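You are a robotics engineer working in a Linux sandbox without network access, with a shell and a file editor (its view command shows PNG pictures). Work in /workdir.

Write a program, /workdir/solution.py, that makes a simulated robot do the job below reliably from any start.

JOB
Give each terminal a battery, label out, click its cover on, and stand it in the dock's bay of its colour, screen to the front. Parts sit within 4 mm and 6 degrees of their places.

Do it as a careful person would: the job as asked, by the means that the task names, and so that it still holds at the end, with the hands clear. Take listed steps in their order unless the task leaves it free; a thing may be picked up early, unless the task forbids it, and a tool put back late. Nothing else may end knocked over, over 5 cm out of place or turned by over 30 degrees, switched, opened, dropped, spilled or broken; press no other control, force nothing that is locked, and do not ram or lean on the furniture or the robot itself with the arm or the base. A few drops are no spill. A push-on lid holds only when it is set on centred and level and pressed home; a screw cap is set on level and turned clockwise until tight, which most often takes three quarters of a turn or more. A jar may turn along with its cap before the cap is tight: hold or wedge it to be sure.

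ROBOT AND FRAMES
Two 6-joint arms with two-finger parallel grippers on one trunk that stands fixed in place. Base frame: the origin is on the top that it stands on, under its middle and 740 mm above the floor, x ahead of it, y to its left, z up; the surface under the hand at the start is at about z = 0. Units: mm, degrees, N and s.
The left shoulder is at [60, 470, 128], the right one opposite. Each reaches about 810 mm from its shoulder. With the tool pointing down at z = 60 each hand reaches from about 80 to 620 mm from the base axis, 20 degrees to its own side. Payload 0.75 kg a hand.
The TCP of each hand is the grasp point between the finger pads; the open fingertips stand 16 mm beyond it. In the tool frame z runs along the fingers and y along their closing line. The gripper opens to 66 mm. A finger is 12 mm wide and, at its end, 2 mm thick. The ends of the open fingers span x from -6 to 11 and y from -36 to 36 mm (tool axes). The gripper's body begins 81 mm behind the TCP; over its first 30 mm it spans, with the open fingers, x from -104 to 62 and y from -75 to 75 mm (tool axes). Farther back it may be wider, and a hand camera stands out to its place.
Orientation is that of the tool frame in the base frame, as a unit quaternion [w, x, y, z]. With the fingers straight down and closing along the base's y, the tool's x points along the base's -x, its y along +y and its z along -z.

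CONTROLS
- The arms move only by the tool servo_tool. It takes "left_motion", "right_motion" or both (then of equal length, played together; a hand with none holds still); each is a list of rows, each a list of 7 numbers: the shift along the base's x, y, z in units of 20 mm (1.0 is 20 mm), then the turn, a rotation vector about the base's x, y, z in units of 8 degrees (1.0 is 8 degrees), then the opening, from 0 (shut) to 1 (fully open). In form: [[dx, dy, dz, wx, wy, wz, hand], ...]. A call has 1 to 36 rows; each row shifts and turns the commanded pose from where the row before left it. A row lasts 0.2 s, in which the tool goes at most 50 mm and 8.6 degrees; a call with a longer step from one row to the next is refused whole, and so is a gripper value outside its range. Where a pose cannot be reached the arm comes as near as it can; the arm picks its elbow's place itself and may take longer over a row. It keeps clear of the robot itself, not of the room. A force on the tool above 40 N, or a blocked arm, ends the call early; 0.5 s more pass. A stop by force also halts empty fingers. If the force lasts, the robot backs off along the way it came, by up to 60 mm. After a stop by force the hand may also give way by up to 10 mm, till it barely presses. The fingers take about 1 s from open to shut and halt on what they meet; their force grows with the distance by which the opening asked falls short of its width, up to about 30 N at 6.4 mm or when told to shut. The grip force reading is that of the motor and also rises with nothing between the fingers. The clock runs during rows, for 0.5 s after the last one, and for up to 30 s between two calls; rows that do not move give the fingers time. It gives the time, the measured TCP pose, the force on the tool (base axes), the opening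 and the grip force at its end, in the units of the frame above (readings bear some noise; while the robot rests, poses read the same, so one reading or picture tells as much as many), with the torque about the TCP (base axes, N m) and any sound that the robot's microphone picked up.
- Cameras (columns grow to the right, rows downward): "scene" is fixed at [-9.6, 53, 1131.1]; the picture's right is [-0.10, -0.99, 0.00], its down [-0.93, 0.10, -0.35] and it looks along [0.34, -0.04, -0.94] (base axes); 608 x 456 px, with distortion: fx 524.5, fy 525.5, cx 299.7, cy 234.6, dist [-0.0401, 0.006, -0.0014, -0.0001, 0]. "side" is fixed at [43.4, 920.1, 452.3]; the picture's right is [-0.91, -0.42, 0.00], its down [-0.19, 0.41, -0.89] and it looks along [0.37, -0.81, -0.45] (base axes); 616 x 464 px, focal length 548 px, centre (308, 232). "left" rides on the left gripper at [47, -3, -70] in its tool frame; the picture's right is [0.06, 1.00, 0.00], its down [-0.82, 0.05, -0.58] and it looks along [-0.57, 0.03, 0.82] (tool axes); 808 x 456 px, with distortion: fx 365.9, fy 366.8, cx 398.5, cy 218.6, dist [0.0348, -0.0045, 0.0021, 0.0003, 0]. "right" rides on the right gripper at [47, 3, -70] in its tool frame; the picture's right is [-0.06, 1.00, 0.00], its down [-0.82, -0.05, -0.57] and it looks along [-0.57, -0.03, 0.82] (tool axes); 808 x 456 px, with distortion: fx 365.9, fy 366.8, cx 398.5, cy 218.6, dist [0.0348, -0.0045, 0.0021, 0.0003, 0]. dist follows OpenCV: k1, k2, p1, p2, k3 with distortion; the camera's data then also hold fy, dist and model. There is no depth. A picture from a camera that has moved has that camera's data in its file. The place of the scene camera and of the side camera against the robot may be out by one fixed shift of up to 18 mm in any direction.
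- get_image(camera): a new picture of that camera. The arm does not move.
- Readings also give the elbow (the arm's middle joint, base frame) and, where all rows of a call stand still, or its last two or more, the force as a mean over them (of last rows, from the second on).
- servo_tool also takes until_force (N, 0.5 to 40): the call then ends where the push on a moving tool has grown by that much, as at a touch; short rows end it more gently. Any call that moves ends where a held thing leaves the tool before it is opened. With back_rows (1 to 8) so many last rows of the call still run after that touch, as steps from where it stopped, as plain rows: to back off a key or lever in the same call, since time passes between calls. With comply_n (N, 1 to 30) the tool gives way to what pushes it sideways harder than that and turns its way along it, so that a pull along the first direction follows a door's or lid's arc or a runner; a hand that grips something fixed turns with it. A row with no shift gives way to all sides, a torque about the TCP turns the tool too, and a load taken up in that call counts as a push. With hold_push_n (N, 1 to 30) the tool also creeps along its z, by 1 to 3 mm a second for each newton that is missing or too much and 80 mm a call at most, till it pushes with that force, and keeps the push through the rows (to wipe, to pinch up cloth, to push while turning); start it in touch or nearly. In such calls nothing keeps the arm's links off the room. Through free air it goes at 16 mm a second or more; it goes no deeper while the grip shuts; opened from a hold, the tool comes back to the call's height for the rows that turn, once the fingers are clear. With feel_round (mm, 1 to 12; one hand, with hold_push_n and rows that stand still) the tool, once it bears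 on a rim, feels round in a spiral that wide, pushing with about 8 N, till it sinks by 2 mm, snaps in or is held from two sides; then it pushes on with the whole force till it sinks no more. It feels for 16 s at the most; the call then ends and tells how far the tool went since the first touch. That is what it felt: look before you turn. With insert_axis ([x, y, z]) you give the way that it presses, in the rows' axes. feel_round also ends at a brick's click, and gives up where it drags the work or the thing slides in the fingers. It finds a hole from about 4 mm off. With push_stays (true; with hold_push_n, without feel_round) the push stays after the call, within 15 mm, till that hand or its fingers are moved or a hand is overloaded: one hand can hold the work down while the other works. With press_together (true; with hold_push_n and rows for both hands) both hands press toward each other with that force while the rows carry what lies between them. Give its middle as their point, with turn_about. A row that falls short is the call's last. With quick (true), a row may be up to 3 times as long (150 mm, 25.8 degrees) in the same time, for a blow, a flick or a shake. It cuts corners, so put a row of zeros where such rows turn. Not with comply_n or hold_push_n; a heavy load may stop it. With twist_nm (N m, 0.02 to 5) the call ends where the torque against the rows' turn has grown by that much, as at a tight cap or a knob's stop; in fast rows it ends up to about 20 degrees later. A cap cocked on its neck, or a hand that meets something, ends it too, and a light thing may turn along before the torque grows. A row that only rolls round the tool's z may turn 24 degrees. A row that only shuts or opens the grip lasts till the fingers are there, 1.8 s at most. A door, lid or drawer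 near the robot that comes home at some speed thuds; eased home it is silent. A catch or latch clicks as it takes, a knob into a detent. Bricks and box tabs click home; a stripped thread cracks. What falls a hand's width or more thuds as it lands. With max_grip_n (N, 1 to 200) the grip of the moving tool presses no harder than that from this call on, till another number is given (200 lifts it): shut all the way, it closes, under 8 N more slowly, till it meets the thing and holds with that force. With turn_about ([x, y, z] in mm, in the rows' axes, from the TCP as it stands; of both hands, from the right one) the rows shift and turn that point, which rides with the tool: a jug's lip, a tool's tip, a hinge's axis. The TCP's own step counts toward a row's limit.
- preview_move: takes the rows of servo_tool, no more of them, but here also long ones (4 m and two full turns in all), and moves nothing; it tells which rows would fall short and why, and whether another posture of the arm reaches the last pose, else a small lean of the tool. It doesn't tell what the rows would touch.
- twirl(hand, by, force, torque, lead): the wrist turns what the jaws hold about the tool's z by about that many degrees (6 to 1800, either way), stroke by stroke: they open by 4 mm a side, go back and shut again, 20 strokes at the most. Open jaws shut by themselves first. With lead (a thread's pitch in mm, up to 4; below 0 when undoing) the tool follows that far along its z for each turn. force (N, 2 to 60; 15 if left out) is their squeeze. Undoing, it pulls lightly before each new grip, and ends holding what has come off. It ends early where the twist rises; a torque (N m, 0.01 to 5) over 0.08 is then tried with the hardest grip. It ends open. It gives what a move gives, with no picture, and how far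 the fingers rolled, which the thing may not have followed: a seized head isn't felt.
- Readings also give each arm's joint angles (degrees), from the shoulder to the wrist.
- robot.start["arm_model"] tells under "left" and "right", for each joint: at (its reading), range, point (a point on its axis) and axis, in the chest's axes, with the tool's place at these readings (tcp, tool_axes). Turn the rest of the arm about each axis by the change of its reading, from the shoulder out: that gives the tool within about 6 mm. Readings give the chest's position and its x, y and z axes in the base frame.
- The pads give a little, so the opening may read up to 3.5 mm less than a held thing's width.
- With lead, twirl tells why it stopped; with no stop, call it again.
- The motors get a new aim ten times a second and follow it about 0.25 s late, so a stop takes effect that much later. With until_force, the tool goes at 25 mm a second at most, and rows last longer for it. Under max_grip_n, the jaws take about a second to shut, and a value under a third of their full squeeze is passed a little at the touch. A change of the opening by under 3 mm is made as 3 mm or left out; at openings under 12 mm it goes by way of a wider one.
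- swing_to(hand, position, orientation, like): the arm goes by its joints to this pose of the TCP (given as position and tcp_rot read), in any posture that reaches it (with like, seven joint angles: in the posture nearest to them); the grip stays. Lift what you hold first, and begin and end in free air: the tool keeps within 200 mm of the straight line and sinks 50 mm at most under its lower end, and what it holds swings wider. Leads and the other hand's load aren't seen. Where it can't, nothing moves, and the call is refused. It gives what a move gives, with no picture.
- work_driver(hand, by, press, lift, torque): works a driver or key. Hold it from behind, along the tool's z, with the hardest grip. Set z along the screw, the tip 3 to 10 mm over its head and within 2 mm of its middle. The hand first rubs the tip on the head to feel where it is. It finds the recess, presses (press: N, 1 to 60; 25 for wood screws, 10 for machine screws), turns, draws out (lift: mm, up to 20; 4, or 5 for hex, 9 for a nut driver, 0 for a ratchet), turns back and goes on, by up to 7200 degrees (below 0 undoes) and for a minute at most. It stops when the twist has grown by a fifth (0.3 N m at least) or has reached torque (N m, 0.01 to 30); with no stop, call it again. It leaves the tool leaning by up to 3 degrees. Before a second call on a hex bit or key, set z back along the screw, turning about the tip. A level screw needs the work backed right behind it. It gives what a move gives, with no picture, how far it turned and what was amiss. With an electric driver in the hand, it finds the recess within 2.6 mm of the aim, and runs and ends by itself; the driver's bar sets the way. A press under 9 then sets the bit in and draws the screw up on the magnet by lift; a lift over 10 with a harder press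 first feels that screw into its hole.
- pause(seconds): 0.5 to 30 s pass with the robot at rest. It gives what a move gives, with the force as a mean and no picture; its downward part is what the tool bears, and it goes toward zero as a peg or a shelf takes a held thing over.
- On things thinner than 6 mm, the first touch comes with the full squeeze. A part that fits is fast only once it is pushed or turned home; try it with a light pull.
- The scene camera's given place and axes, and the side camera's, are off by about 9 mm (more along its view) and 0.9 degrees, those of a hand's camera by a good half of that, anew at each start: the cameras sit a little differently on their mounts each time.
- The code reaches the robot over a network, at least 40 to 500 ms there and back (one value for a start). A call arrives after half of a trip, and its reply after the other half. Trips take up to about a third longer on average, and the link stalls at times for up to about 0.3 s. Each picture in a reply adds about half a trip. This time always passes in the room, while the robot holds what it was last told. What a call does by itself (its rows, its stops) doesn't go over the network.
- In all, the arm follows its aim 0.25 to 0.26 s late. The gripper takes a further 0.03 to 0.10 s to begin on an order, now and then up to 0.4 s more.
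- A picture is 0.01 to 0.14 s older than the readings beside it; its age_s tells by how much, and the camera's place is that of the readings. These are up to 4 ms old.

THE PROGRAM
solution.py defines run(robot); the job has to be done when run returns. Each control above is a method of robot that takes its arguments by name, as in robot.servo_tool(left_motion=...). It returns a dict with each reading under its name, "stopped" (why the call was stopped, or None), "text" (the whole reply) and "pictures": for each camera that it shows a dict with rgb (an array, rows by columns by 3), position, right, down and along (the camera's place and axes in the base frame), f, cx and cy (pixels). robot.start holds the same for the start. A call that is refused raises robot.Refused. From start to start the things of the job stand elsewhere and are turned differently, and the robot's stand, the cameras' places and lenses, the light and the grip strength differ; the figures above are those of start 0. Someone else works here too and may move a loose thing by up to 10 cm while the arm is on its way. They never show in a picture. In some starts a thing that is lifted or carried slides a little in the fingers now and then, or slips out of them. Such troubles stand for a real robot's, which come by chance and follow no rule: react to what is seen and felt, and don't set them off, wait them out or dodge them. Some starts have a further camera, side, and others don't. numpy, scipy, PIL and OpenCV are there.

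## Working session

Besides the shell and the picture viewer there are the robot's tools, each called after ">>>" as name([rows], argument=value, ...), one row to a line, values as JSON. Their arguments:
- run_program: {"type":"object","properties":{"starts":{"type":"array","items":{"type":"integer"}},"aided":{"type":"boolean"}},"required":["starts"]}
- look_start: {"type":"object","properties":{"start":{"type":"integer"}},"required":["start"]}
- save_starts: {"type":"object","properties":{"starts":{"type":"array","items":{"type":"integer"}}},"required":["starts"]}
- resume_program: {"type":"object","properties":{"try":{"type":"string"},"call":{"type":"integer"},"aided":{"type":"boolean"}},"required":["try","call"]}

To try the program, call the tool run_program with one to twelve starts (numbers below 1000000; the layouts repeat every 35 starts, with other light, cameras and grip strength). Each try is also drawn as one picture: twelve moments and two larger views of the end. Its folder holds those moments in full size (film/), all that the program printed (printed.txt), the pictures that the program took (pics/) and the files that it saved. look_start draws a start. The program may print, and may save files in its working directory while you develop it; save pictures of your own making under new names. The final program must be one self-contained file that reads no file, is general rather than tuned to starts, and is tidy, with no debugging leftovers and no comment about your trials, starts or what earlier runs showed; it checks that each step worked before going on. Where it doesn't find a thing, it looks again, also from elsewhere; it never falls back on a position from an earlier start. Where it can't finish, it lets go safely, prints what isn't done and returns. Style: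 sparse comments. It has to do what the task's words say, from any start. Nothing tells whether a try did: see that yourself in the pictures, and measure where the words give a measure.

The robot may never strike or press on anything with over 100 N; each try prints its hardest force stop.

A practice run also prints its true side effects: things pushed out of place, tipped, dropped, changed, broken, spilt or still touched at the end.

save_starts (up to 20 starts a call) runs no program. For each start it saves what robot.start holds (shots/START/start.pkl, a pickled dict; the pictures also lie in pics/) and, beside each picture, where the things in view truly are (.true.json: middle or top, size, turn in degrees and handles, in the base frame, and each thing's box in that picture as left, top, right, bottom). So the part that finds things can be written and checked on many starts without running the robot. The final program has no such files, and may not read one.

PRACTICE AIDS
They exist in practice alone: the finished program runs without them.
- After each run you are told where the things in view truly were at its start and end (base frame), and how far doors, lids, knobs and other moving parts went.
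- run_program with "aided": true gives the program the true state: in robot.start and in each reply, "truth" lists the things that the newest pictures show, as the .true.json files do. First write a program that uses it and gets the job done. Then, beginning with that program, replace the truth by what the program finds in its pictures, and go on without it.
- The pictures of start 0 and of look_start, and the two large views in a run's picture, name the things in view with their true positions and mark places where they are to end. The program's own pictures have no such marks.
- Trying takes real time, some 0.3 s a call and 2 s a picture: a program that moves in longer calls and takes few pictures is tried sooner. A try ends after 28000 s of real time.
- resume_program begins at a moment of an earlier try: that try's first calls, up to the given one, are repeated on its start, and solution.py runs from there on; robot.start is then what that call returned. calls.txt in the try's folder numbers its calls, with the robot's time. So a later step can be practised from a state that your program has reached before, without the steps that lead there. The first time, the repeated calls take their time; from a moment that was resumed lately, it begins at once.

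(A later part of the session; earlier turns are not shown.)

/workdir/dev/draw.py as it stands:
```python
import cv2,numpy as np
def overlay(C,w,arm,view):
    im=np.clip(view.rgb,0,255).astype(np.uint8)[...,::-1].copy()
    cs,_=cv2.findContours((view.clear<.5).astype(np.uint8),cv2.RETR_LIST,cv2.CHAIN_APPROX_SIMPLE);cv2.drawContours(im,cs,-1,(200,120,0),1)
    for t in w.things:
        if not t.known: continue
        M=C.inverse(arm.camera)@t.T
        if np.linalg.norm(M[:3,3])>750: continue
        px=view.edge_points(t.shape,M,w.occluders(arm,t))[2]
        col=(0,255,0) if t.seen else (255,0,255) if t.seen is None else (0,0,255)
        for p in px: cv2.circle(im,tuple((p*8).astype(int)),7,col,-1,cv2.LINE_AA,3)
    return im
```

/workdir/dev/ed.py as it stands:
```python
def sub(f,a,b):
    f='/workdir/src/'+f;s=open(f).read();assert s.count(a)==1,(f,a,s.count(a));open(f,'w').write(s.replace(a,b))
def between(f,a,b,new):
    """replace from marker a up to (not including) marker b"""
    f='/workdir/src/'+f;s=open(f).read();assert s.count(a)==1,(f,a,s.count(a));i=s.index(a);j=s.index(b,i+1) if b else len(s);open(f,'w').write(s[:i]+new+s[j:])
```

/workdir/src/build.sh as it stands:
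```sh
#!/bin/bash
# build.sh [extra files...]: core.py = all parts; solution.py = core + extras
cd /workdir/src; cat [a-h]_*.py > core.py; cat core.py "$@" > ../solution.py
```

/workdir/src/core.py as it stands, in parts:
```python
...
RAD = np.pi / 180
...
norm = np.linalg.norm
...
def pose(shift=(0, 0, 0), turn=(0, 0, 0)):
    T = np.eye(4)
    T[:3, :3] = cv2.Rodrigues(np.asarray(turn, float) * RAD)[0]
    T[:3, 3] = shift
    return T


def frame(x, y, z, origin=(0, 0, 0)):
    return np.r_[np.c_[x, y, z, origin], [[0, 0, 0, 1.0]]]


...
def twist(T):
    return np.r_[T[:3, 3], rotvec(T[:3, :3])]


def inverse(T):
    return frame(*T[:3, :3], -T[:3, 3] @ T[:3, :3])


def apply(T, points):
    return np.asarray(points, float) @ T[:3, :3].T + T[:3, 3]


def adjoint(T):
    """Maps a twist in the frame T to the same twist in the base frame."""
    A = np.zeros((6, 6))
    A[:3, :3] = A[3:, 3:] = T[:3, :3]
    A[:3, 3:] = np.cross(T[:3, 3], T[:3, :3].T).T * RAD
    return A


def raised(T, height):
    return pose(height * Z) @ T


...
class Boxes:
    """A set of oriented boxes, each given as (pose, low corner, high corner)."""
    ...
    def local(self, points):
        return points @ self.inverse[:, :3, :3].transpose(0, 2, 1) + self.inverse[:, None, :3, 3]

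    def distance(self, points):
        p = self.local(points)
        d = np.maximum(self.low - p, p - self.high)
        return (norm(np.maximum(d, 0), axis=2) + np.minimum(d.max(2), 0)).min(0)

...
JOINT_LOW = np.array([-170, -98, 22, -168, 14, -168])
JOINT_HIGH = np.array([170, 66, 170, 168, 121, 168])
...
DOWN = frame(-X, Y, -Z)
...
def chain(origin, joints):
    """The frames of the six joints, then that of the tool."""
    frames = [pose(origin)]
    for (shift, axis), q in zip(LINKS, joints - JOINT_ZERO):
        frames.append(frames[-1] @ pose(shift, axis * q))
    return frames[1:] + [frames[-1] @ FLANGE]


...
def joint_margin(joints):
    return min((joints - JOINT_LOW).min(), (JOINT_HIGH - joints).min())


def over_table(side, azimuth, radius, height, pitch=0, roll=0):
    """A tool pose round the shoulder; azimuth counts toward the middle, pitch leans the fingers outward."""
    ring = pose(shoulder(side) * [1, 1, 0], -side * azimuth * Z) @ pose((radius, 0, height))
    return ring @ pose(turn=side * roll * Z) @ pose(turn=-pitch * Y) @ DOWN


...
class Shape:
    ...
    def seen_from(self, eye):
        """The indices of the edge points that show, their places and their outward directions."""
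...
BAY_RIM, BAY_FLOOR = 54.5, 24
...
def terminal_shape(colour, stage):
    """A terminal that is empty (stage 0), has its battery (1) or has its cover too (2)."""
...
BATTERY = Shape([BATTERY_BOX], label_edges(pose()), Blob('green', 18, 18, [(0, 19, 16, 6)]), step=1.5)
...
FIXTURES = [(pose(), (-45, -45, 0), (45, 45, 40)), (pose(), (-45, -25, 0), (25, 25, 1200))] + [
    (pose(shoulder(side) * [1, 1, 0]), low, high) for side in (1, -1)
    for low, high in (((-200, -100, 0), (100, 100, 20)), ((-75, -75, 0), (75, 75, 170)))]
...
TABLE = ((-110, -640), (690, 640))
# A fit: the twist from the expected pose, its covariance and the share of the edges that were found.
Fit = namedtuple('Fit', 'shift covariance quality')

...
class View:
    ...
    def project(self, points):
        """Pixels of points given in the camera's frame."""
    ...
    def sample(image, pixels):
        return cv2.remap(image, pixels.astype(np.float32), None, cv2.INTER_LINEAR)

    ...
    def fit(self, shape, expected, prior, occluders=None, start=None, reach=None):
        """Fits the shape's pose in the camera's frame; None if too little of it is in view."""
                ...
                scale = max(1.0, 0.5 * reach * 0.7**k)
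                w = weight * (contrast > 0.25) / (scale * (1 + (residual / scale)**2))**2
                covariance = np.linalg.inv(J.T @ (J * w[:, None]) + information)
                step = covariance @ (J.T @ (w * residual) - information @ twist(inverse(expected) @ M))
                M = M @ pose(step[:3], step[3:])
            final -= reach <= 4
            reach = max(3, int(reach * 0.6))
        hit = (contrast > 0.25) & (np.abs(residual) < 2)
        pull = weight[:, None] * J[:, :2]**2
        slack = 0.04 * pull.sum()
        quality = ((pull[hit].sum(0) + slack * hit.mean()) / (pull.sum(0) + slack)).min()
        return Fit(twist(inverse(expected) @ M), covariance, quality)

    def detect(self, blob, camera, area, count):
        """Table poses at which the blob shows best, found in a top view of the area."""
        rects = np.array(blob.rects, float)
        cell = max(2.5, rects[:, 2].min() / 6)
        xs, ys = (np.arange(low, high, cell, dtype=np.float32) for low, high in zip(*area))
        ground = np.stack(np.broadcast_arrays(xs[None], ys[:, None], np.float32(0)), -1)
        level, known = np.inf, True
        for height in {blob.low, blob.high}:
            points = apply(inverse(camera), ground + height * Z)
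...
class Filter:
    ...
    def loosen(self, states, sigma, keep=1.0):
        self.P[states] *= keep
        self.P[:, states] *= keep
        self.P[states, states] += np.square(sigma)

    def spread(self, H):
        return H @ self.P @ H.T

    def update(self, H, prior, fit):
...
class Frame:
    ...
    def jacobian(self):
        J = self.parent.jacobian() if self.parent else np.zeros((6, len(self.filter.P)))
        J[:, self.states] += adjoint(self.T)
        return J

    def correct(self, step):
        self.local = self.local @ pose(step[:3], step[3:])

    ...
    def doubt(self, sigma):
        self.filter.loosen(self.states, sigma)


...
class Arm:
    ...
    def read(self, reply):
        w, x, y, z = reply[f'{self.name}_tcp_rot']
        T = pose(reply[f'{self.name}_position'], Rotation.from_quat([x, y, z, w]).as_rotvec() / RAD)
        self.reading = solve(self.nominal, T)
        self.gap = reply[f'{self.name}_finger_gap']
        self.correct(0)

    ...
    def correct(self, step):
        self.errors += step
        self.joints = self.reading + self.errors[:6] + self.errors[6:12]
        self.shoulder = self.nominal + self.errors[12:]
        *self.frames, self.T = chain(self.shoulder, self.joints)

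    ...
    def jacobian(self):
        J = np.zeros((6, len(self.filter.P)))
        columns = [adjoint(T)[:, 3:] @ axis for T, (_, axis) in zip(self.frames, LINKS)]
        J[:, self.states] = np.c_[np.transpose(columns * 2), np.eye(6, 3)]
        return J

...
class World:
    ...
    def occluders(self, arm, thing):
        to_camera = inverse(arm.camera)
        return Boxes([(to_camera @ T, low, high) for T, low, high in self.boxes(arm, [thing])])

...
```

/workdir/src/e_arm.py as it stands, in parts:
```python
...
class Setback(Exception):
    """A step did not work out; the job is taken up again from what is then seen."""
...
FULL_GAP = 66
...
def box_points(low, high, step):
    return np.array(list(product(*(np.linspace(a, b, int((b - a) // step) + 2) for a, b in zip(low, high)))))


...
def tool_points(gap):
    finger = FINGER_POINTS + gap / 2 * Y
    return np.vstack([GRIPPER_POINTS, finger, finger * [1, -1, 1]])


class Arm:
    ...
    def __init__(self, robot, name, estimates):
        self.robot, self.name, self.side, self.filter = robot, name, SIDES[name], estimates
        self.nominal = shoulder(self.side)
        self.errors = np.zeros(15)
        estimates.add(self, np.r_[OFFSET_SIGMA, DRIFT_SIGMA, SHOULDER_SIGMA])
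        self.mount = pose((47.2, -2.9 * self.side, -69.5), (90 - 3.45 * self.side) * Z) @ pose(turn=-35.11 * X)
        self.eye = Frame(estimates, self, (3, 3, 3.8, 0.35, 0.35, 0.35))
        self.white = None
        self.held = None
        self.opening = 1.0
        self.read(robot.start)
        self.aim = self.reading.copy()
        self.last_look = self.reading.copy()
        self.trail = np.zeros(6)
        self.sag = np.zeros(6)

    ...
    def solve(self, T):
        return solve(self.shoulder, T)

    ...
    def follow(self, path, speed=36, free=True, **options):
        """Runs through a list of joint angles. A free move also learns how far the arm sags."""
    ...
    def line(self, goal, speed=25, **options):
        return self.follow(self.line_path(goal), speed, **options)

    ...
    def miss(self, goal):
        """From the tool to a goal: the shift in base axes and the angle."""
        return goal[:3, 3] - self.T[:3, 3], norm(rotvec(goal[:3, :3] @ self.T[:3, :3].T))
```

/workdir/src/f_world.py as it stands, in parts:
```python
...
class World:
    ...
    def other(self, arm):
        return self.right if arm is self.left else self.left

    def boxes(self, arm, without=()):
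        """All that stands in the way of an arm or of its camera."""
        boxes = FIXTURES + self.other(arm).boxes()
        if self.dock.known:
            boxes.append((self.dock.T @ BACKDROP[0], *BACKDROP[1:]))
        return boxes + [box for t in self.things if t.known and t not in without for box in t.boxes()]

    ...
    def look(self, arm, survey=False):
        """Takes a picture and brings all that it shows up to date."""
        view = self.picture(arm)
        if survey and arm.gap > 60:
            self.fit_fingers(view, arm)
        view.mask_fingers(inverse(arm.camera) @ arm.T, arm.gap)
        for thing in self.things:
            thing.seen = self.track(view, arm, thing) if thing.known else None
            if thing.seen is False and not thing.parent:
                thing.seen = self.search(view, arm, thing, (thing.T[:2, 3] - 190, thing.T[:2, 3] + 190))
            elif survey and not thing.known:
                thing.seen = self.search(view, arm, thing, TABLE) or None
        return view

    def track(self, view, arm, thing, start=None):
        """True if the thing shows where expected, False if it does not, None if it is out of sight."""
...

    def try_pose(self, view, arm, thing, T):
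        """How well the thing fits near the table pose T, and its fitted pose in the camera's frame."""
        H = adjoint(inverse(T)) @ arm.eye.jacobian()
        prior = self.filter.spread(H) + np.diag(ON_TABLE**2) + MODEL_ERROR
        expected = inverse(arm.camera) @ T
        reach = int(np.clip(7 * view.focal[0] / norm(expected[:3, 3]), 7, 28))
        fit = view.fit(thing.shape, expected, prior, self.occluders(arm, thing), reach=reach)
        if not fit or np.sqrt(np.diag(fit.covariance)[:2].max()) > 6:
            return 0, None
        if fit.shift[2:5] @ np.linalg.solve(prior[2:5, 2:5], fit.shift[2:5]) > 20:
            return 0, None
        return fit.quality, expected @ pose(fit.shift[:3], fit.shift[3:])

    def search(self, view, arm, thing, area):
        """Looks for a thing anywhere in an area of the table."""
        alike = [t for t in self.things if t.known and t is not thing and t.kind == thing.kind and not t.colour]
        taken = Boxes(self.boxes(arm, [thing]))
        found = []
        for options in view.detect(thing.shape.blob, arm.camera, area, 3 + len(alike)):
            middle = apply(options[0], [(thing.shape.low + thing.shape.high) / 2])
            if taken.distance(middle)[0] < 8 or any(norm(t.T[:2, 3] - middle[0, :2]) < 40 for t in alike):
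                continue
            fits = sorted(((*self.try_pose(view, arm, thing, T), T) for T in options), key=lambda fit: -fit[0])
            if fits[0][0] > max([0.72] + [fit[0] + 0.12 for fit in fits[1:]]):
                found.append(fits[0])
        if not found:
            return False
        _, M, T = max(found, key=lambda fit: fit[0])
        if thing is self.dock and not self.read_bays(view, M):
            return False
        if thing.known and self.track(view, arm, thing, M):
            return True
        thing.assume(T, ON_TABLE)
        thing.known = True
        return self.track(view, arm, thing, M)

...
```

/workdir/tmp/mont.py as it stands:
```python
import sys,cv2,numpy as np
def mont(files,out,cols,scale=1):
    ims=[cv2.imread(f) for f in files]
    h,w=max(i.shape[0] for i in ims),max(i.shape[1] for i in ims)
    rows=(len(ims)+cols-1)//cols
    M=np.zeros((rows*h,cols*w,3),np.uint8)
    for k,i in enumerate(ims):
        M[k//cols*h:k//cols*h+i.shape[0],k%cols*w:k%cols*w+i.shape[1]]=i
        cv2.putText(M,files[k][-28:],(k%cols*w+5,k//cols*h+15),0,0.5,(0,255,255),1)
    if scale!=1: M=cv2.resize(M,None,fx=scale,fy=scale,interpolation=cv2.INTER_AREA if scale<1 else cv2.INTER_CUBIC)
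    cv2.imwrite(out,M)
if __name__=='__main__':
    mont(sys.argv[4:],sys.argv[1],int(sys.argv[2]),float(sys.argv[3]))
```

View /workdir/tmp/m.png

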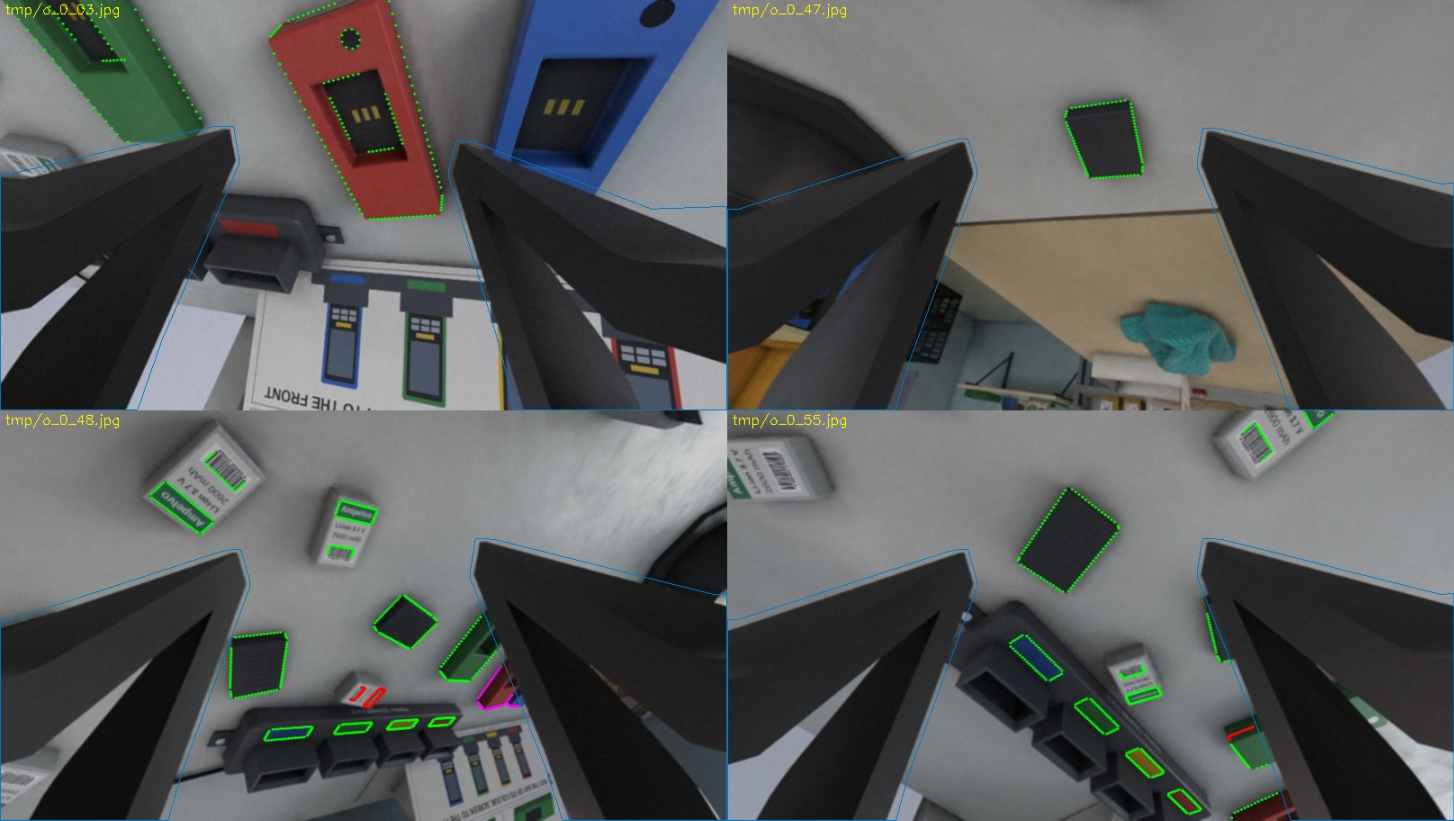

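```bash
cd /workdir/src; PYTHONPATH=/workdir/dev python3 - <<'E'
from ed import *
f='c_vision.py'
sub(f,"""# A fit: the twist from the expected pose, its covariance and the share of the edges that were found.
Fit = namedtuple('Fit', 'shift covariance quality')""","""# A fit: the twist from the expected pose, its covariance, the share of the visible edges that were found
# and the share of the edges that were visible.
Fit = namedtuple('Fit', 'shift covariance quality visible')""")
between(f,"        pull = weight[:, None]","    def detect",'''        groups = weight[:, None] * np.c_[J[:, :2]**2, shape.mark[index]]
        slack = 0.04 * np.array([groups[:, :2].sum()] * 2 + [weight.sum()])
        quality = ((groups[hit].sum(0) + slack * hit.mean()) / (groups.sum(0) + slack)).min()
        visible = len(index) / len(shape.seen_from(inverse(M)[:3, 3])[0])
        return Fit(twist(inverse(expected) @ M), covariance, quality, visible)

''')
f='f_world.py'
sub(f,"if not fit or np.sqrt(np.diag(fit.covariance)[:2].max()) > 6:","if not fit or fit.visible < (0.9 if thing.kind == 'battery' else 0.6):")
sub(f,"""            middle = apply(options[0], [(thing.shape.low + thing.shape.high) / 2])
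            if taken.distance(middle)[0] < 8 or any(norm(t.T[:2, 3] - middle[0, :2]) < 40 for t in alike):
                continue
""","""            marked = apply(options[0], [(x, y, thing.shape.blob.high / 2) for x, y, _, _ in thing.shape.blob.rects])
            if taken.distance(marked).min() < 4:
                continue
""")
sub(f,"""            if fits[0][0] > max([0.72] + [fit[0] + 0.12 for fit in fits[1:]]):
                found.append(fits[0])""","""            distinct = all(norm((t.T - fits[0][2])[:2, 3]) > 36 for t in alike)
            if distinct and fits[0][0] > max([0.72] + [fit[0] + 0.12 for fit in fits[1:]]):
                found.append(fits[0])""")
sub(f,"""            elif survey and not thing.known:
""","""            elif survey and not thing.known and (arm.has_seen_dock or thing.kind in ('dock', 'terminal')):
""")
sub(f,"""or None
        return view""","""or None
            arm.has_seen_dock |= bool(self.dock.seen)
        return view""")
between(f,"        for thing in self.things:\n            thing.seen","            if thing.seen is False","""        for thing in self.things:
            thing.seen = None
            if thing.parent:
                thing.seen = self.track_held(view, arm, thing)
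            elif thing.known:
                thing.seen = self.track(view, arm, thing)
""")
sub(f,"    def try_pose(",'''    def track_held(self, view, arm, thing):
        """Follows a thing that may have slid between the pads."""
        along_pads = thing.local[1, :3]**2
        slide = np.r_[1 - along_pads, 1.5 * along_pads] + 0.1
        for sigma in (0.4, 2.5, 7):
            thing.doubt(sigma * slide)
            seen = self.track(view, arm, thing)
            if seen is not False:
                return seen
        self.filter.loosen(thing.states, 2.5 * slide, keep=0)
        return False

    def try_pose(''')
sub('e_arm.py',"        self.white = None\n","        self.white = None\n        self.has_seen_dock = False\n")
E
cat > g_plan.py <<'E'
# ---------------------------------------------------------------- planning

HOME = (20, 260, 250)
HOVER = 55
# The height of the fingertips over a thing's underside, and how far from its middle it is taken.
GRASP_POINT = {'terminal': (0, -8, 4), 'battery': (0, 0, 10), 'cover': (0, 0, 3)}
WORK_SPOT = np.array([230, -10])
# The grip that stands a terminal in the dock: near its top end, from the screen side, the camera uppermost.
DOCKING_GRASP = pose((0, 50, 10.5), 25 * X) @ frame(Y, -X, Z)
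FOREARM = np.outer(np.linspace(0, 340, 7), X)

# A grasp: the arm, the tool's pose in the thing's frame and the opening on the way in.
Grasp = namedtuple('Grasp', 'arm local gap')


def top_grasp(point, yaw, tilt=0):
    """A tool pose with the fingertips at a point and the pads closing across the y axis turned by yaw."""
    lift = 5 * abs(np.sin(tilt * RAD)) * Z
    return pose(point + lift, (90 + yaw) * Z) @ pose(turn=tilt * Y) @ DOWN @ pose((-3, 0, -16))


class Planner(World):
    def home(self, arm):
        return over_table(arm.side, *HOME)

    def in_bay(self, terminal, height=0):
        return self.dock.T @ frame(Y, Z, X, (-10.5, self.bays[terminal.colour], BAY_FLOOR + 68 + height))

    def load_points(self, thing, local):
        return apply(local, np.vstack([box_points(low, high, 25) for low, high in thing.shape.solids]))

    def clearance(self, arm, joints, boxes, points, floor=0):
        """The least distance from an arm and its load to the boxes and to the table."""
        frames = chain(arm.shoulder, joints)
        points = apply(frames[-1], points)
        return min(boxes.distance(points).min(), points[:, 2].min() + floor,
                   boxes.distance(apply(frames[2], FOREARM)).min() - 40)

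    def room(self, arm, poses, boxes, points):
        """The least clearance at these tool poses near the table; below 0 if one is out of reach."""
        joints = [arm.solve(T) for T in poses]
        if min(map(joint_margin, joints)) < 0:
            return -1
        return min(self.clearance(arm, q, boxes, points, floor=12) for q in joints)

    def fixed_boxes(self, arm, without=()):
        """The obstacles of an arm once the other one is out of the way."""
        return self.boxes(arm, without)[len(arm.boxes()):]

    def route(self, arm, goal, margin=25):
        """Joint waypoints to a tool pose that keep clear of everything."""
        boxes = Boxes(self.boxes(arm, [arm.held]))
        points = tool_points(arm.gap)
        if arm.held:
            points = np.vstack([points, self.load_points(arm.held, arm.held.local)])
        start, end = arm.joints, arm.solve(goal)
        if joint_margin(end) < -3:
            raise Setback(f'the {arm.name} arm cannot reach its goal')
        ends = [self.clearance(arm, q, boxes, points) for q in (start, end)]

        def shortfall(route):
            steps = [np.linspace(a, b, int(np.abs(b - a).max() / 4) + 2) for a, b in zip([start] + route, route)]
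            worst = 0
            for q in np.vstack(steps):
                wanted = min(margin, *(0.8 * room - 1 + 0.7 * np.abs(q - at).max() for room, at in zip(ends, (start, end))))
                worst = max(worst, wanted - self.clearance(arm, q, boxes, points))
                if worst >= best[0]:
                    break
            return worst

        def over(T, height):
            return np.clip(arm.solve(raised(T, max(height - T[2, 3], 0))), JOINT_LOW + [0, 0, 8, 0, 0, 0], JOINT_HIGH)

        routes = [[]] + [[over(arm.T, z), over(goal, z)] for z in (120, 170, 230, 290, 360)]
        for via in product((20, 45, 70), (260, 200), (250, 340)):
            middle = arm.solve(over_table(arm.side, *via))
            middle[5] = (start[5] + end[5]) / 2
            routes += [[middle], [over(arm.T, via[2]), middle, over(goal, via[2])]]
        best = np.inf, None
        for route in routes:
            best = min(best, (shortfall(route + [end]), route + [end]), key=lambda option: option[0])
            if best[0] <= 0:
                break
        if best[0] > 0.7 * margin:
            raise Setback(f'no free way for the {arm.name} arm')
        return best[1]

    def grasps(self, thing, arms, T=None, then=lambda grasp: [], extra=()):
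        """Ways to take a thing at the pose T, the handiest first; `then` gives its later tool poses."""
        T = thing.T if T is None else T
        width = thing.shape.high[0] - thing.shape.low[0]
        for wanted, spare, tilts in ((7, 16, (0,)), (5, 10, (0, 12, -12, 24, -24)), (1.5, 7, (0, 12, -12, 24, -24, 34, -34))):
            for arm in arms:
                boxes = Boxes(self.fixed_boxes(arm, [thing]) + list(extra))
                for tilt in tilts:
                    options = [Grasp(arm, top_grasp(GRASP_POINT[thing.kind], yaw, tilt), min(width + spare, FULL_GAP))
                               for yaw in (0, 180)]
                    for grasp in sorted(options, key=lambda g: abs(arm.solve(T @ g.local)[5])):
                        poses = [T @ grasp.local] + then(grasp)
                        poses += [raised(P, HOVER) for P in poses]
                        if self.room(arm, poses, boxes, tool_points(grasp.gap)) > wanted:
                            yield grasp

    def grasp(self, thing, arms, **options):
        return next(self.grasps(thing, arms, **options), None)

    def workable(self, terminal, T, bend=45):
        """Whether both hands can work straight down on a terminal that lies at T."""
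        for arm in self.arms:
            boxes = Boxes(self.fixed_boxes(arm, [terminal, arm.held, self.other(arm).held]))
            for yaw in (0, 180):
                tools = [T @ top_grasp(GRASP_POINT['terminal'], yaw), T @ top_grasp((0, 12, 22), yaw)]
                joints = [arm.solve(raised(tool, HOVER)) for tool in tools]
                if min(q[2] for q in joints) < bend or max(abs(q[5]) for q in joints) > 160:
                    return False
                if self.room(arm, tools, boxes, tool_points(FULL_GAP)) < 6:
                    return False
        return True

    def free_places(self, thing, near):
        """Table poses with room round the thing, the nearest to a point first."""
        boxes = Boxes(self.fixed_boxes(self.left, [t for t in self.things if t is thing or t.parent]))
        points = self.load_points(thing, pose())
        spots = sorted(product(range(110, 420, 20), range(-330, 340, 20)), key=lambda spot: norm(spot - near))
        for (x, y), yaw in product(spots, (90, -90, 60, -120, 120, -60, 30, -150, 150, -30, 0, 180)):
            T = pose((x, y, 0), yaw * Z)
            if boxes.distance(apply(T, points)).min() > 22:
                yield T

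    def handover_pose(self, terminal, giver, receiver):
        """Where one hand holds a terminal for the other to take it by the docking grasp."""
        side = receiver.side
        docking = receiver.solve(self.in_bay(terminal, 60) @ DOCKING_GRASP)
        options = []
        for x, y, z, yaw, roll in product((160, 210, 260), (-50, 0, 50), (170, 210, 250, 300), (15, 30, 45, 60), (0, 30, 60)):
            T = pose((x, y, z), side * yaw * Z) @ frame(X, Z, -Y) @ pose(turn=(90 - 90 * side) * Y + 0 * Z) @ pose(turn=side * roll * Z)
            give = giver.solve(T @ inverse(terminal.local))
            take = [receiver.solve(T @ DOCKING_GRASP @ pose(-back * Z)) for back in (0, 80)]
            if all(joint_margin(q) > 6 and q[4] > 25 and q[2] > 40 for q in take + [give]):
                cost = np.abs(take[0] - docking)[3:].max() + 0.3 * np.abs(give - giver.joints)[3:].max() + 0.3 * z
                options.append((cost, T))
        boxes = Boxes(self.fixed_boxes(giver, [terminal]))
        points = tool_points(FULL_GAP)
        for _, T in sorted(options, key=lambda option: option[0]):
            tools = (giver, T @ inverse(terminal.local)), (receiver, T @ DOCKING_GRASP)
            if all(self.clearance(arm, arm.solve(tool @ pose(-back * Z)), boxes, points) > 25
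                   for arm, tool in tools for back in (0, 80)):
                return T
        raise Setback('no place to hand the terminal over')


E
PYTHONPATH=/workdir/dev python3 - <<'E'
from ed import *
sub('f_world.py',"boxes = FIXTURES + self.other(arm).boxes()","boxes = self.other(arm).boxes() + FIXTURES")
sub('g_plan.py'," * Y + 0 * Z)"," * Y)")
E
cat > h_job.py <<'E'
# ---------------------------------------------------------------- the job

# Views of the table, as arguments of over_table.
DOCK_VIEWS = ((48, 310, 290, -8, 0), (62, 300, 290, -5, -30), (35, 300, 310, -5, 35), (50, 260, 330, 10, 0))
TABLE_VIEWS = ((45, 220, 280, -20, 0), (60, 280, 280, -20, -45), (60, 280, 280, -20, -90), (30, 280, 280, -20, 0),
               (15, 340, 280, -20, 45), (0, 220, 280, 15, 90), (75, 220, 280, 15, -90), (75, 220, 280, 0, -45))


class Job(Planner):
    def travel(self, arm, goal):
        self.check(arm, arm.follow(self.route(arm, goal)))

    def slide(self, arm, goal, **options):
        self.check(arm, arm.line(goal, **options))

    def check(self, arm, stopped):
        if stopped:
            raise Setback(f'the {arm.name} arm was stopped: {stopped}')

    def park(self, arm):
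        if norm(arm.miss(self.home(arm))[0]) > 30:
            self.travel(arm, self.home(arm))

    def survey(self):
        for arm in self.arms:
            self.park(arm)
        for arm in self.arms:
            for view in DOCK_VIEWS:
                self.travel(arm, over_table(arm.side, *view))
                self.look(arm, survey=True)
                if arm.has_seen_dock:
                    break
            self.park(arm)
        for i, view in enumerate(TABLE_VIEWS):
            for arm in self.arms:
                self.travel(arm, over_table(arm.side, *view))
                self.look(arm, survey=True)


def run(robot):
    Job(robot).survey()
E
cat > dbg.py <<'E'


# ================================================================ dev harness
import pickle, sys, time, traceback
sys.path.insert(0, '/workdir/dev')
from draw import overlay
np.set_printoptions(precision=1, suppress=True, linewidth=200)
_C = type('C', (), dict(inverse=staticmethod(inverse)))
LOG = open('log.txt', 'w')


def log(*a):
    print(Tap.n, *a, file=LOG, flush=True)


class Tap:
    n = 0

    def __init__(s, robot):
        s.robot, s.start, s.Refused, s.record = robot, robot.start, robot.Refused, open('calls.pkl', 'wb')
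        pickle.dump(s.start, s.record)
        s.truth = s.start.get('truth')

    def __getattr__(s, name):
        def call(**k):
            r = getattr(s.robot, name)(**k)
            Tap.n += 1
            s.truth = r.get('truth', s.truth)
            pickle.dump((name, k, {a: b for a, b in r.items() if a != 'text'}), s.record)
            s.record.flush()
            if r.get('stopped') or any('sound' in a or 'heard' in a for a in r):
                log('REPLY', r.get('stopped'), {a: b for a, b in r.items() if 'sound' in a or 'heard' in a})
            return r
        return call


def snapshot(w):
    r = w.robot
    w.robot = w.left.robot = w.right.robot = None
    import io
    b = io.BytesIO()
    pickle.dump({'P': w.filter.P.astype(np.float32), 'bays': w.bays,
                 'arms': [{k: v for k, v in vars(a).items() if k not in ('filter', 'eye', 'held', 'reply', 'frames')} | {'eye': a.eye.local, 'held': w.things.index(a.held) if a.held else None} for a in w.arms],
                 'things': [{k: v for k, v in vars(t).items() if k not in ('filter', 'shape', 'parent')} | {'parent': t.parent and t.parent.name} for t in w.things]}, b)
    w.robot = w.left.robot = w.right.robot = r
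    open(f'{Tap.n + 1:04d}.state', 'wb').write(b.getvalue())


_look = World.look


def look(self, arm, *a, **k):
    snapshot(self)
    t0 = time.process_time()
    view = _look(self, arm, *a, **k)
    log('look', arm.name[0], ''.join({True: '+', False: 'x', None: '.'}[t.seen] if t.known else '_' for t in self.things), '%.1fs' % (time.process_time() - t0))
    cv2.imwrite(f'{Tap.n:04d}.jpg', overlay(_C, self, arm, view), [cv2.IMWRITE_JPEG_QUALITY, 85])
    return view


World.look = look
_init = Setback.__init__
Setback.__init__ = lambda s, m: (log('SETBACK', m), _init(s, m))[1]
_run = run


def run(robot):
    t0 = time.time()
    try:
        (main if 'main' in globals() else _run)(Tap(robot))
    except Exception:
        print(traceback.format_exc()[-700:])
    print('calls', Tap.n, 'wall %.0f cpu %.0f' % (time.time() - t0, time.process_time()))
E
cat > x_survey.py <<'E'


def main(robot):
    j = Job(robot)
    j.survey()
    print(''.join('+' if t.known else '_' for t in j.things), twist(j.dock.T)[[0, 1, 5]])
E
./build.sh dbg.py x_survey.py; python3 -c "
import core as C,numpy as np
print(C.DOCKING_GRASP.round(2))
for side in(1,-1): print((C.frame(C.X,C.Z,-C.Y)@C.pose(turn=(90-90*side)*C.Y)).round(1)[:3,:3].T)"
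```

```text
[[ 0.   -1.    0.    0.  ]
 [ 0.91  0.   -0.42 50.  ]
 [ 0.42  0.    0.91 10.5 ]
 [ 0.    0.    0.    1.  ]]
[[ 1.  0.  0.]
 [ 0.  0.  1.]
 [ 0. -1.  0.]]
[[-1.  0.  0.]
 [ 0.  0.  1.]
 [ 0.  1.  0.]]
```

>>> run_program(starts=[0,1,7,22], aided=true)

```text
start 0: the program ran to its end; ended at 73 s after 40 calls; force stops 0; side effects: none; picture: runs/010_start0/film.png
truly, at the start (base frame, mm): red terminal middle [371.0, 238.0, 11.0], turned 103.0 degrees; battery pack middle [509.0, -364.0, 9.0], turned -123.0 degrees; yellow terminal middle [257.0, 470.0, 11.0], turned -127.0 degrees; battery pack middle [411.0, -68.0, 9.0], turned -12.0 degrees; green terminal middle [309.0, 86.0, 11.0], turned 90.0 degrees; battery pack middle [235.0, -196.0, 9.0], turned 98.0 degrees; blue terminal middle [368.0, 333.0, 11.0], turned 88.0 degrees; battery pack middle [237.0, -296.0, 9.0], turned -116.0 degrees; battery cover middle [308.0, -65.0, 6.0], turned -15.0 degrees; battery cover middle [384.0, -209.0, 6.0], turned -73.0 degrees; battery cover middle [390.0, -364.0, 6.0], turned 37.0 degrees; battery cover middle [359.0, -505.0, 6.0], turned 178.0 degrees; terminal leaflet middle [614.0, 317.0, 133.0], turned -84.0 degrees
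truly, at the end (base frame, mm): red terminal middle [371.0, 238.0, 11.0], turned 103.0 degrees; battery pack middle [509.0, -364.0, 9.0], turned -123.0 degrees; yellow terminal middle [257.0, 470.0, 11.0], turned -127.0 degrees; battery pack middle [411.0, -68.0, 9.0], turned -12.0 degrees; green terminal middle [309.0, 86.0, 11.0], turned 90.0 degrees; battery pack middle [235.0, -196.0, 9.0], turned 98.0 degrees; blue terminal middle [368.0, 333.0, 11.0], turned 88.0 degrees; battery pack middle [237.0, -296.0, 9.0], turned -116.0 degrees; battery cover middle [308.0, -65.0, 6.0], turned -15.0 degrees; battery cover middle [384.0, -209.0, 6.0], turned -73.0 degrees; battery cover middle [390.0, -364.0, 6.0], turned 37.0 degrees; battery cover middle [359.0, -505.0, 6.0], turned 178.0 degrees
++++++++_++++ [503.2 -17.2  -0.7]
calls 40 wall 110 cpu 8

start 1: the program ran to its end; ended at 81 s after 40 calls; force stops 0; side effects: none; picture: runs/010_start1/film.png
truly, at the start (base frame, mm): red terminal middle [338.0, 243.0, 11.0], turned 93.0 degrees; battery pack middle [356.0, 86.0, 9.0], turned 83.0 degrees; yellow terminal middle [349.0, 487.0, 11.0], turned -79.0 degrees; battery pack middle [247.0, -460.0, 9.0], turned -42.0 degrees; green terminal middle [238.0, 51.0, 11.0], turned 90.0 degrees; battery pack middle [230.0, -363.0, 9.0], turned 78.0 degrees; blue terminal middle [369.0, 333.0, 11.0], turned 86.0 degrees; battery pack middle [124.0, -106.0, 9.0], turned 80.0 degrees; battery cover middle [334.0, -74.0, 6.0], turned 180.0 degrees; battery cover middle [321.0, -162.0, 6.0], turned -116.0 degrees; battery cover middle [351.0, -292.0, 6.0], turned -122.0 degrees; battery cover middle [497.0, -478.0, 6.0], turned 31.0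 degrees; terminal leaflet middle [639.0, 316.0, 133.0], turned -90.0 degrees
truly, at the end (base frame, mm): red terminal middle [338.0, 243.0, 11.0], turned 93.0 degrees; battery pack middle [356.0, 86.0, 9.0], turned 83.0 degrees; yellow terminal middle [349.0, 487.0, 11.0], turned -79.0 degrees; battery pack middle [247.0, -460.0, 9.0], turned -42.0 degrees; green terminal middle [238.0, 51.0, 11.0], turned 90.0 degrees; battery pack middle [230.0, -363.0, 9.0], turned 78.0 degrees; blue terminal middle [369.0, 333.0, 11.0], turned 86.0 degrees; battery pack middle [124.0, -106.0, 9.0], turned 80.0 degrees; battery cover middle [334.0, -74.0, 6.0], turned 180.0 degrees; battery cover middle [321.0, -162.0, 6.0], turned -116.0 degrees; battery cover middle [351.0, -292.0, 6.0], turned -122.0 degrees; battery cover middle [497.0, -478.0, 6.0], turned 31.0 degrees
+++++++++++++ [500.5 -13.   -0.1]
calls 40 wall 118 cpu 8

start 7: the program ran to its end; ended at 75 s after 40 calls; force stops 0; side effects: none; picture: runs/010_start7/film.png
truly, at the start (base frame, mm): red terminal middle [358.0, 285.0, 11.0], turned 95.0 degrees; battery pack middle [492.0, -340.0, 9.0], turned 161.0 degrees; yellow terminal middle [346.0, 534.0, 11.0], turned 145.0 degrees; battery pack middle [155.0, -218.0, 9.0], turned 28.0 degrees; green terminal middle [247.0, 151.0, 11.0], turned 115.0 degrees; battery pack middle [359.0, 36.0, 9.0], turned -44.0 degrees; blue terminal middle [398.0, 383.0, 11.0], turned 102.0 degrees; battery pack middle [295.0, -375.0, 9.0], turned 170.0 degrees; battery cover middle [321.0, -55.0, 6.0], turned 100.0 degrees; battery cover middle [497.0, -238.0, 6.0], turned -97.0 degrees; battery cover middle [389.0, -243.0, 6.0],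 turned 90.0 degrees; battery cover middle [373.0, -377.0, 6.0], turned -96.0 degrees; terminal leaflet middle [629.0, 408.0, 133.0], turned -90.0 degrees
truly, at the end (base frame, mm): red terminal middle [358.0, 285.0, 11.0], turned 95.0 degrees; battery pack middle [492.0, -340.0, 9.0], turned 161.0 degrees; yellow terminal middle [346.0, 534.0, 11.0], turned 145.0 degrees; battery pack middle [155.0, -218.0, 9.0], turned 28.0 degrees; green terminal middle [247.0, 151.0, 11.0], turned 115.0 degrees; battery pack middle [359.0, 36.0, 9.0], turned -44.0 degrees; blue terminal middle [398.0, 383.0, 11.0], turned 102.0 degrees; battery pack middle [295.0, -375.0, 9.0], turned 170.0 degrees; battery cover middle [321.0, -55.0, 6.0], turned 100.0 degrees; battery cover middle [497.0, -238.0, 6.0], turned -97.0 degrees; battery cover middle [389.0, -243.0, 6.0], turned 90.0 degrees; battery cover middle [373.0, -377.0, 6.0], turned -96.0 degrees
+++++++++++++ [503.6  45.9   0.8]
calls 40 wall 113 cpu 7

start 22: the program ran to its end; ended at 85 s after 42 calls; force stops 0; side effects: none; picture: runs/010_start22/film.png
truly, at the start (base frame, mm): red terminal middle [162.0, 194.0, 11.0], turned 90.0 degrees; battery pack middle [-36.0, -259.0, 9.0], turned -10.0 degrees; yellow terminal middle [248.0, 404.0, 11.0], turned 84.0 degrees; battery pack middle [174.0, -108.0, 9.0], turned -113.0 degrees; green terminal middle [210.0, 98.0, 11.0], turned 88.0 degrees; battery pack middle [9.0, -137.0, 9.0], turned 14.0 degrees; blue terminal middle [154.0, 297.0, 11.0], turned 72.0 degrees; battery pack middle [440.0, -389.0, 9.0], turned -59.0 degrees; battery cover middle [228.0, -195.0, 6.0], turned -74.0 degrees; battery cover middle [116.0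, -250.0, 6.0], turned -102.0 degrees; battery cover middle [253.0, -398.0, 6.0], turned -79.0 degrees; battery cover middle [139.0, -350.0, 6.0], turned -124.0 degrees; terminal leaflet middle [481.0, 263.0, 133.0], turned -91.0 degrees
truly, at the end (base frame, mm): red terminal middle [162.0, 194.0, 11.0], turned 90.0 degrees; battery pack middle [-36.0, -259.0, 9.0], turned -10.0 degrees; yellow terminal middle [248.0, 404.0, 11.0], turned 84.0 degrees; battery pack middle [174.0, -108.0, 9.0], turned -113.0 degrees; green terminal middle [210.0, 98.0, 11.0], turned 88.0 degrees; battery pack middle [9.0, -137.0, 9.0], turned 14.0 degrees; blue terminal middle [154.0, 297.0, 11.0], turned 72.0 degrees; battery pack middle [440.0, -389.0, 9.0], turned -59.0 degrees; battery cover middle [228.0, -195.0, 6.0], turned -74.0 degrees; battery cover middle [116.0, -250.0, 6.0], turned -102.0 degrees; battery cover middle [253.0, -398.0, 6.0], turned -79.0 degrees; battery cover middle [139.0, -350.0, 6.0], turned -124.0 degrees; terminal leaflet middle [481.0, 263.0, 133.0], turned -91.0 degrees
+++++++++++++ [347.  -63.3   0.2]
calls 42 wall 126 cpu 8
```

```bash
cd /workdir; cat runs/010_start0/log.txt | tr '\n' ';'; echo; cat runs/010_start22/log.txt | tr '\n' ';'; cd runs/010_start0; python3 ../../tmp/mont.py ../../tmp/m.png 3 0.66 $(ls *.jpg | awk 'NR<=2||NR%2==0' | head -9)
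```

```text
4 look l ++_++____++__ 1.2s;7 look r +._+.____+++_ 0.8s;10 look l +++++____+.._ 0.4s;12 look r +....+___++++ 0.4s;14 look l ++.++.___+... 0.2s;16 look r +..+.+___++.. 0.3s;18 look l ++.+..___+... 0.2s;20 look r ...+.++__+... 0.3s;22 look l +++++..__.... 0.2s;24 look r +....+++_.+++ 0.2s;26 look l +++.+..._.... 0.1s;28 look r +......+_.+++ 0.1s;30 look l ........_.... 0.1s;32 look r ........_...+ 0.1s;34 look l ........_.... 0.1s;36 look r ........_.... 0.1s;38 look l ...+...._+... 0.1s;40 look r ......+._+... 0.2s;
4 look l _+_+_________ 0.7s;6 look l ++_+_________ 0.9s;9 look r +._._____+___ 0.8s;12 look l +++++____.___ 0.6s;14 look r +....+___++++ 0.4s;16 look l ++.++.___.... 0.2s;18 look r +..+.+___+++. 0.2s;20 look l +++++.___.... 0.2s;22 look r +....+++_++++ 0.3s;24 look l .++++..._.... 0.2s;26 look r +......++++.+ 0.2s;28 look l ..+.......... 0.1s;30 look r ........+...+ 0.1s;32 look l ............. 0.1s;34 look r ............. 0.1s;36 look l .....+....... 0.1s;38 look r .....++...... 0.1s;40 look l ++.+.+....... 0.1s;42 look r ++.+.+++.++.. 0.1s;
```

View /workdir/tmp/m.png

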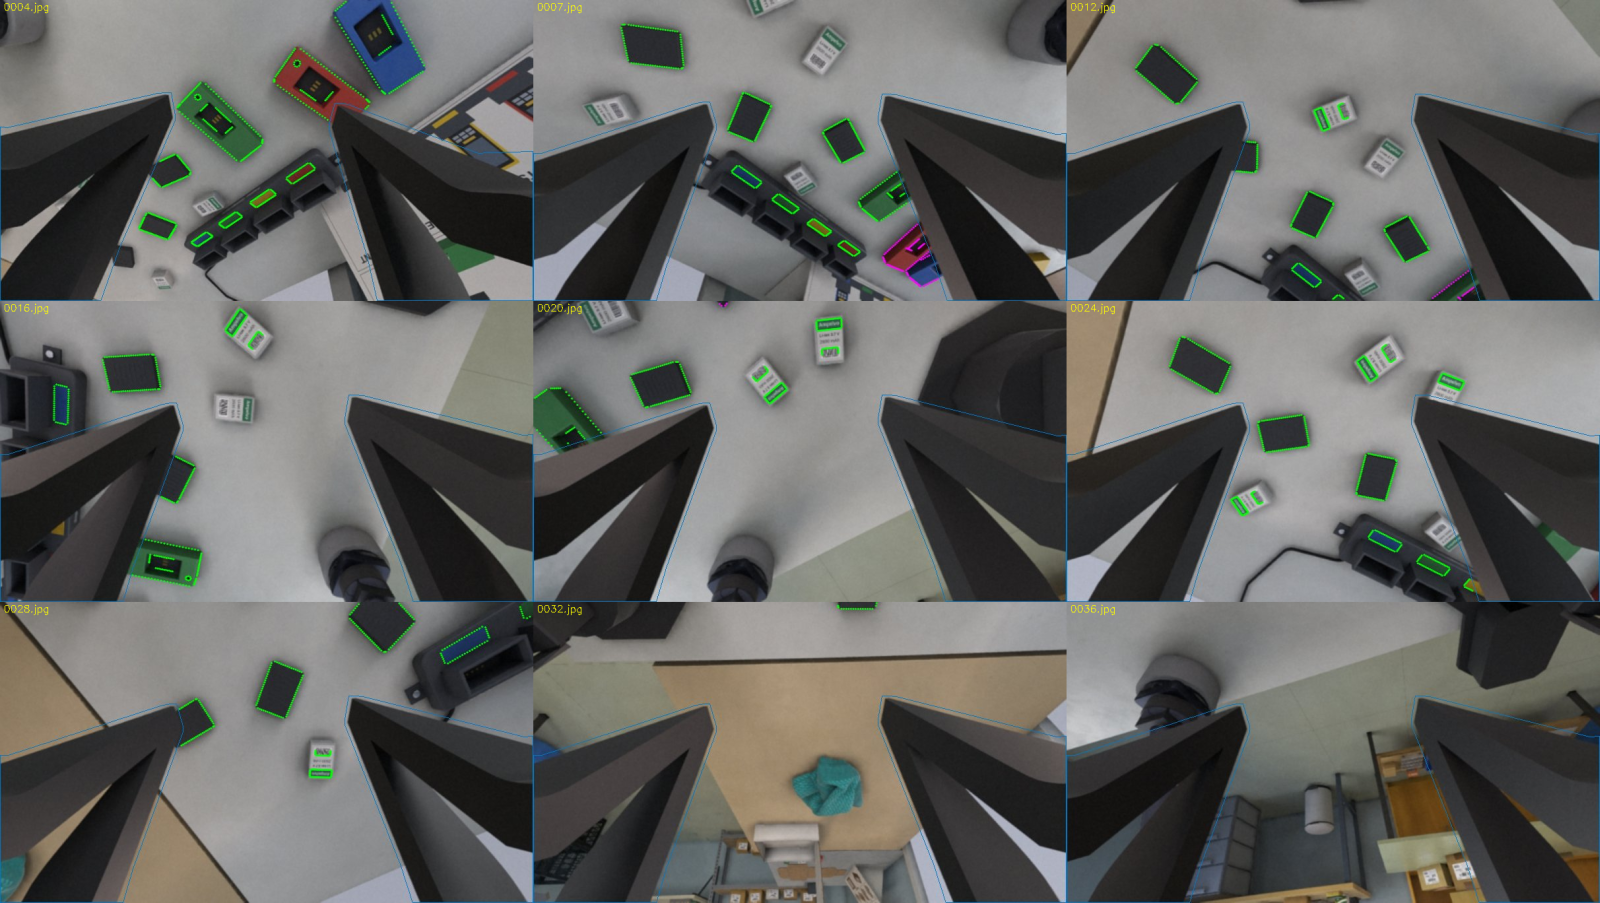

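```bash
cd /workdir/dev; cat > rp.py <<'E'
import sys,pickle,time,os;sys.path[:0]=['/workdir/src','/workdir/dev']
import core as C,numpy as np,cv2
from draw import overlay
np.set_printoptions(precision=1,suppress=True,linewidth=200)
class Fake:
    def get_image(s,camera): return s.next
def calls(run):
    f=open(f'/workdir/runs/{run}/calls.pkl','rb');out=[('start',{},pickle.load(f))]
    while True:
        try: out.append(pickle.load(f))
        except EOFError: return out
def restore(w,path):
    s=pickle.load(open(path,'rb'));w.filter.P=s['P'].astype(float);w.bays=s['bays']
    for a,d in zip(w.arms,s['arms']):
        a.eye.local=d.pop('eye');h=d.pop('held');d.pop('robot',0);vars(a).update(d);a.held=None if h is None else w.things[h];a.correct(0)
    for t,d in zip(w.things,s['things']):
        p=d.pop('parent');vars(t).update(d);t.parent=p and getattr(w,p)
        if t.kind=='terminal': t.shape=C.terminal_shape(t.colour,min(t.stage,2))
def at(run,n,L=None):
    """world just before picture call n, the arm"""
    L=L or calls(run);r=Fake();r.start=L[0][2];w=C.Job(r);restore(w,f'/workdir/runs/{run}/{n:04d}.state');r.next=L[n][2]
    return w,getattr(w,L[n][1]['camera'])
def survey(run,each=None):
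    L=calls(run);r=Fake();r.start=L[0][2];w=C.Job(r)
    for n,(name,k,rep) in enumerate(L):
        if name=='servo_tool':
            for a in w.arms: a.read(rep)
        elif name=='get_image':
            r.next=rep;w.n=n;arm=getattr(w,k['camera']);v=w.look(arm,survey=True)
            if each: each(w,arm,v,n)
    return w
def marks(w): return ''.join({True:'+',False:'x',None:'.'}[t.seen] if t.known else '_' for t in w.things)
E
cat > /tmp/q.py <<'E'
import sys;sys.path[:0]=['/workdir/dev']
from rp import *
np.set_printoptions(precision=2)
for run,n in(('010_start0',7),('010_start0',12),('010_start0',16),('010_start7',12),('010_start22',14)):
    L=calls(run)
    if L[n][0]!='get_image': n+=1
    w,arm=at(run,n,L);v=w.look(arm);b=w.things[8];b.known=False
    for t in w.things[5:9]: t.known=False
    for o in v.detect(C.BATTERY.blob,arm.camera,C.TABLE,6):
        s=''
        for T in o:
            H=C.adjoint(C.inverse(T))@arm.eye.jacobian();pr=w.filter.spread(H)+np.diag(C.ON_TABLE**2)+C.MODEL_ERROR;e=C.inverse(arm.camera)@T
            f=v.fit(C.BATTERY,e,pr,w.occluders(arm,b),reach=7);s+=' q%.2f v%.2f'%(f.quality,f.visible) if f else ' None'
        print(n,C.twist(o[0])[[0,1,5]].round(),'d%.0f'%np.linalg.norm(e[:3,3]),s,v.sample(v.rgb,v.project(C.apply(e,[(x,19,18) for x in(-10,0,10)]))[None])[0].mean(0).round())
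E
python3 /tmp/q.py
```

```text
7 [562. 275. 100.] d705  q0.87 v0.70 q0.51 v1.00 [51. 96. 62.]
7 [496. -43.  90.] d477  None None [32. 65. 39.]
7 [319.  53.  80.] d489  q0.02 v0.39 None [37. 68. 42.]
7 [493. -67.  90.] d465  None None [32. 66. 40.]
7 [334.  92.  50.] d531  None None [29. 55. 35.]
7 [ 242. -194.  100.] d371  q1.00 v1.00 q0.56 v1.00 [106. 133. 120.]
12 [312.  41.  60.] d534  q0.01 v0.53 None [32. 61. 38.]
12 [346.  24.   0.] d549  q0.07 v1.00 q0.11 v0.70 [23. 46. 27.]
12 [346.  50.  80.] d536  q0.02 v0.51 q0.04 v0.57 [34. 65. 40.]
12 [ 239. -197.  100.] d380  q1.00 v1.00 q0.58 v1.00 [116. 141. 129.]
12 [ 272. -316.   60.] d363  q0.60 v1.00 q1.00 v1.00 [106. 132. 119.]
12 [486. -68. 130.] d499  None None [36. 55. 44.]
16 [365.  93.  80.] d512  None None [ 53. 101.  64.]
16 [263.  29.   0.] d478  q0.29 v1.00 q0.50 v0.70 [29. 54. 33.]
16 [357.  53.  80.] d484  None None [38. 74. 45.]
16 [266.  88.   0.] d518  None None [ 63. 104.  73.]
16 [ 274. -313.   60.] d363  q0.73 v0.90 q1.00 v1.00 [117. 141. 130.]
16 [ 239. -197.  100.] d360  q0.98 v1.00 q0.59 v1.00 [121. 147. 134.]
12 [ 307. -371.  170.] d387  q1.00 v0.76 q0.43 v0.76 [128. 154. 139.]
14 [ 338. -117.   90.] d427  None q0.00 v0.30 [41. 77. 48.]
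14 [338. -93.  90.] d439  None q0.00 v0.30 [40. 76. 47.]
14 [  11. -139.   10.] d465  q1.00 v1.00 q0.60 v1.00 [116. 142. 131.]
```

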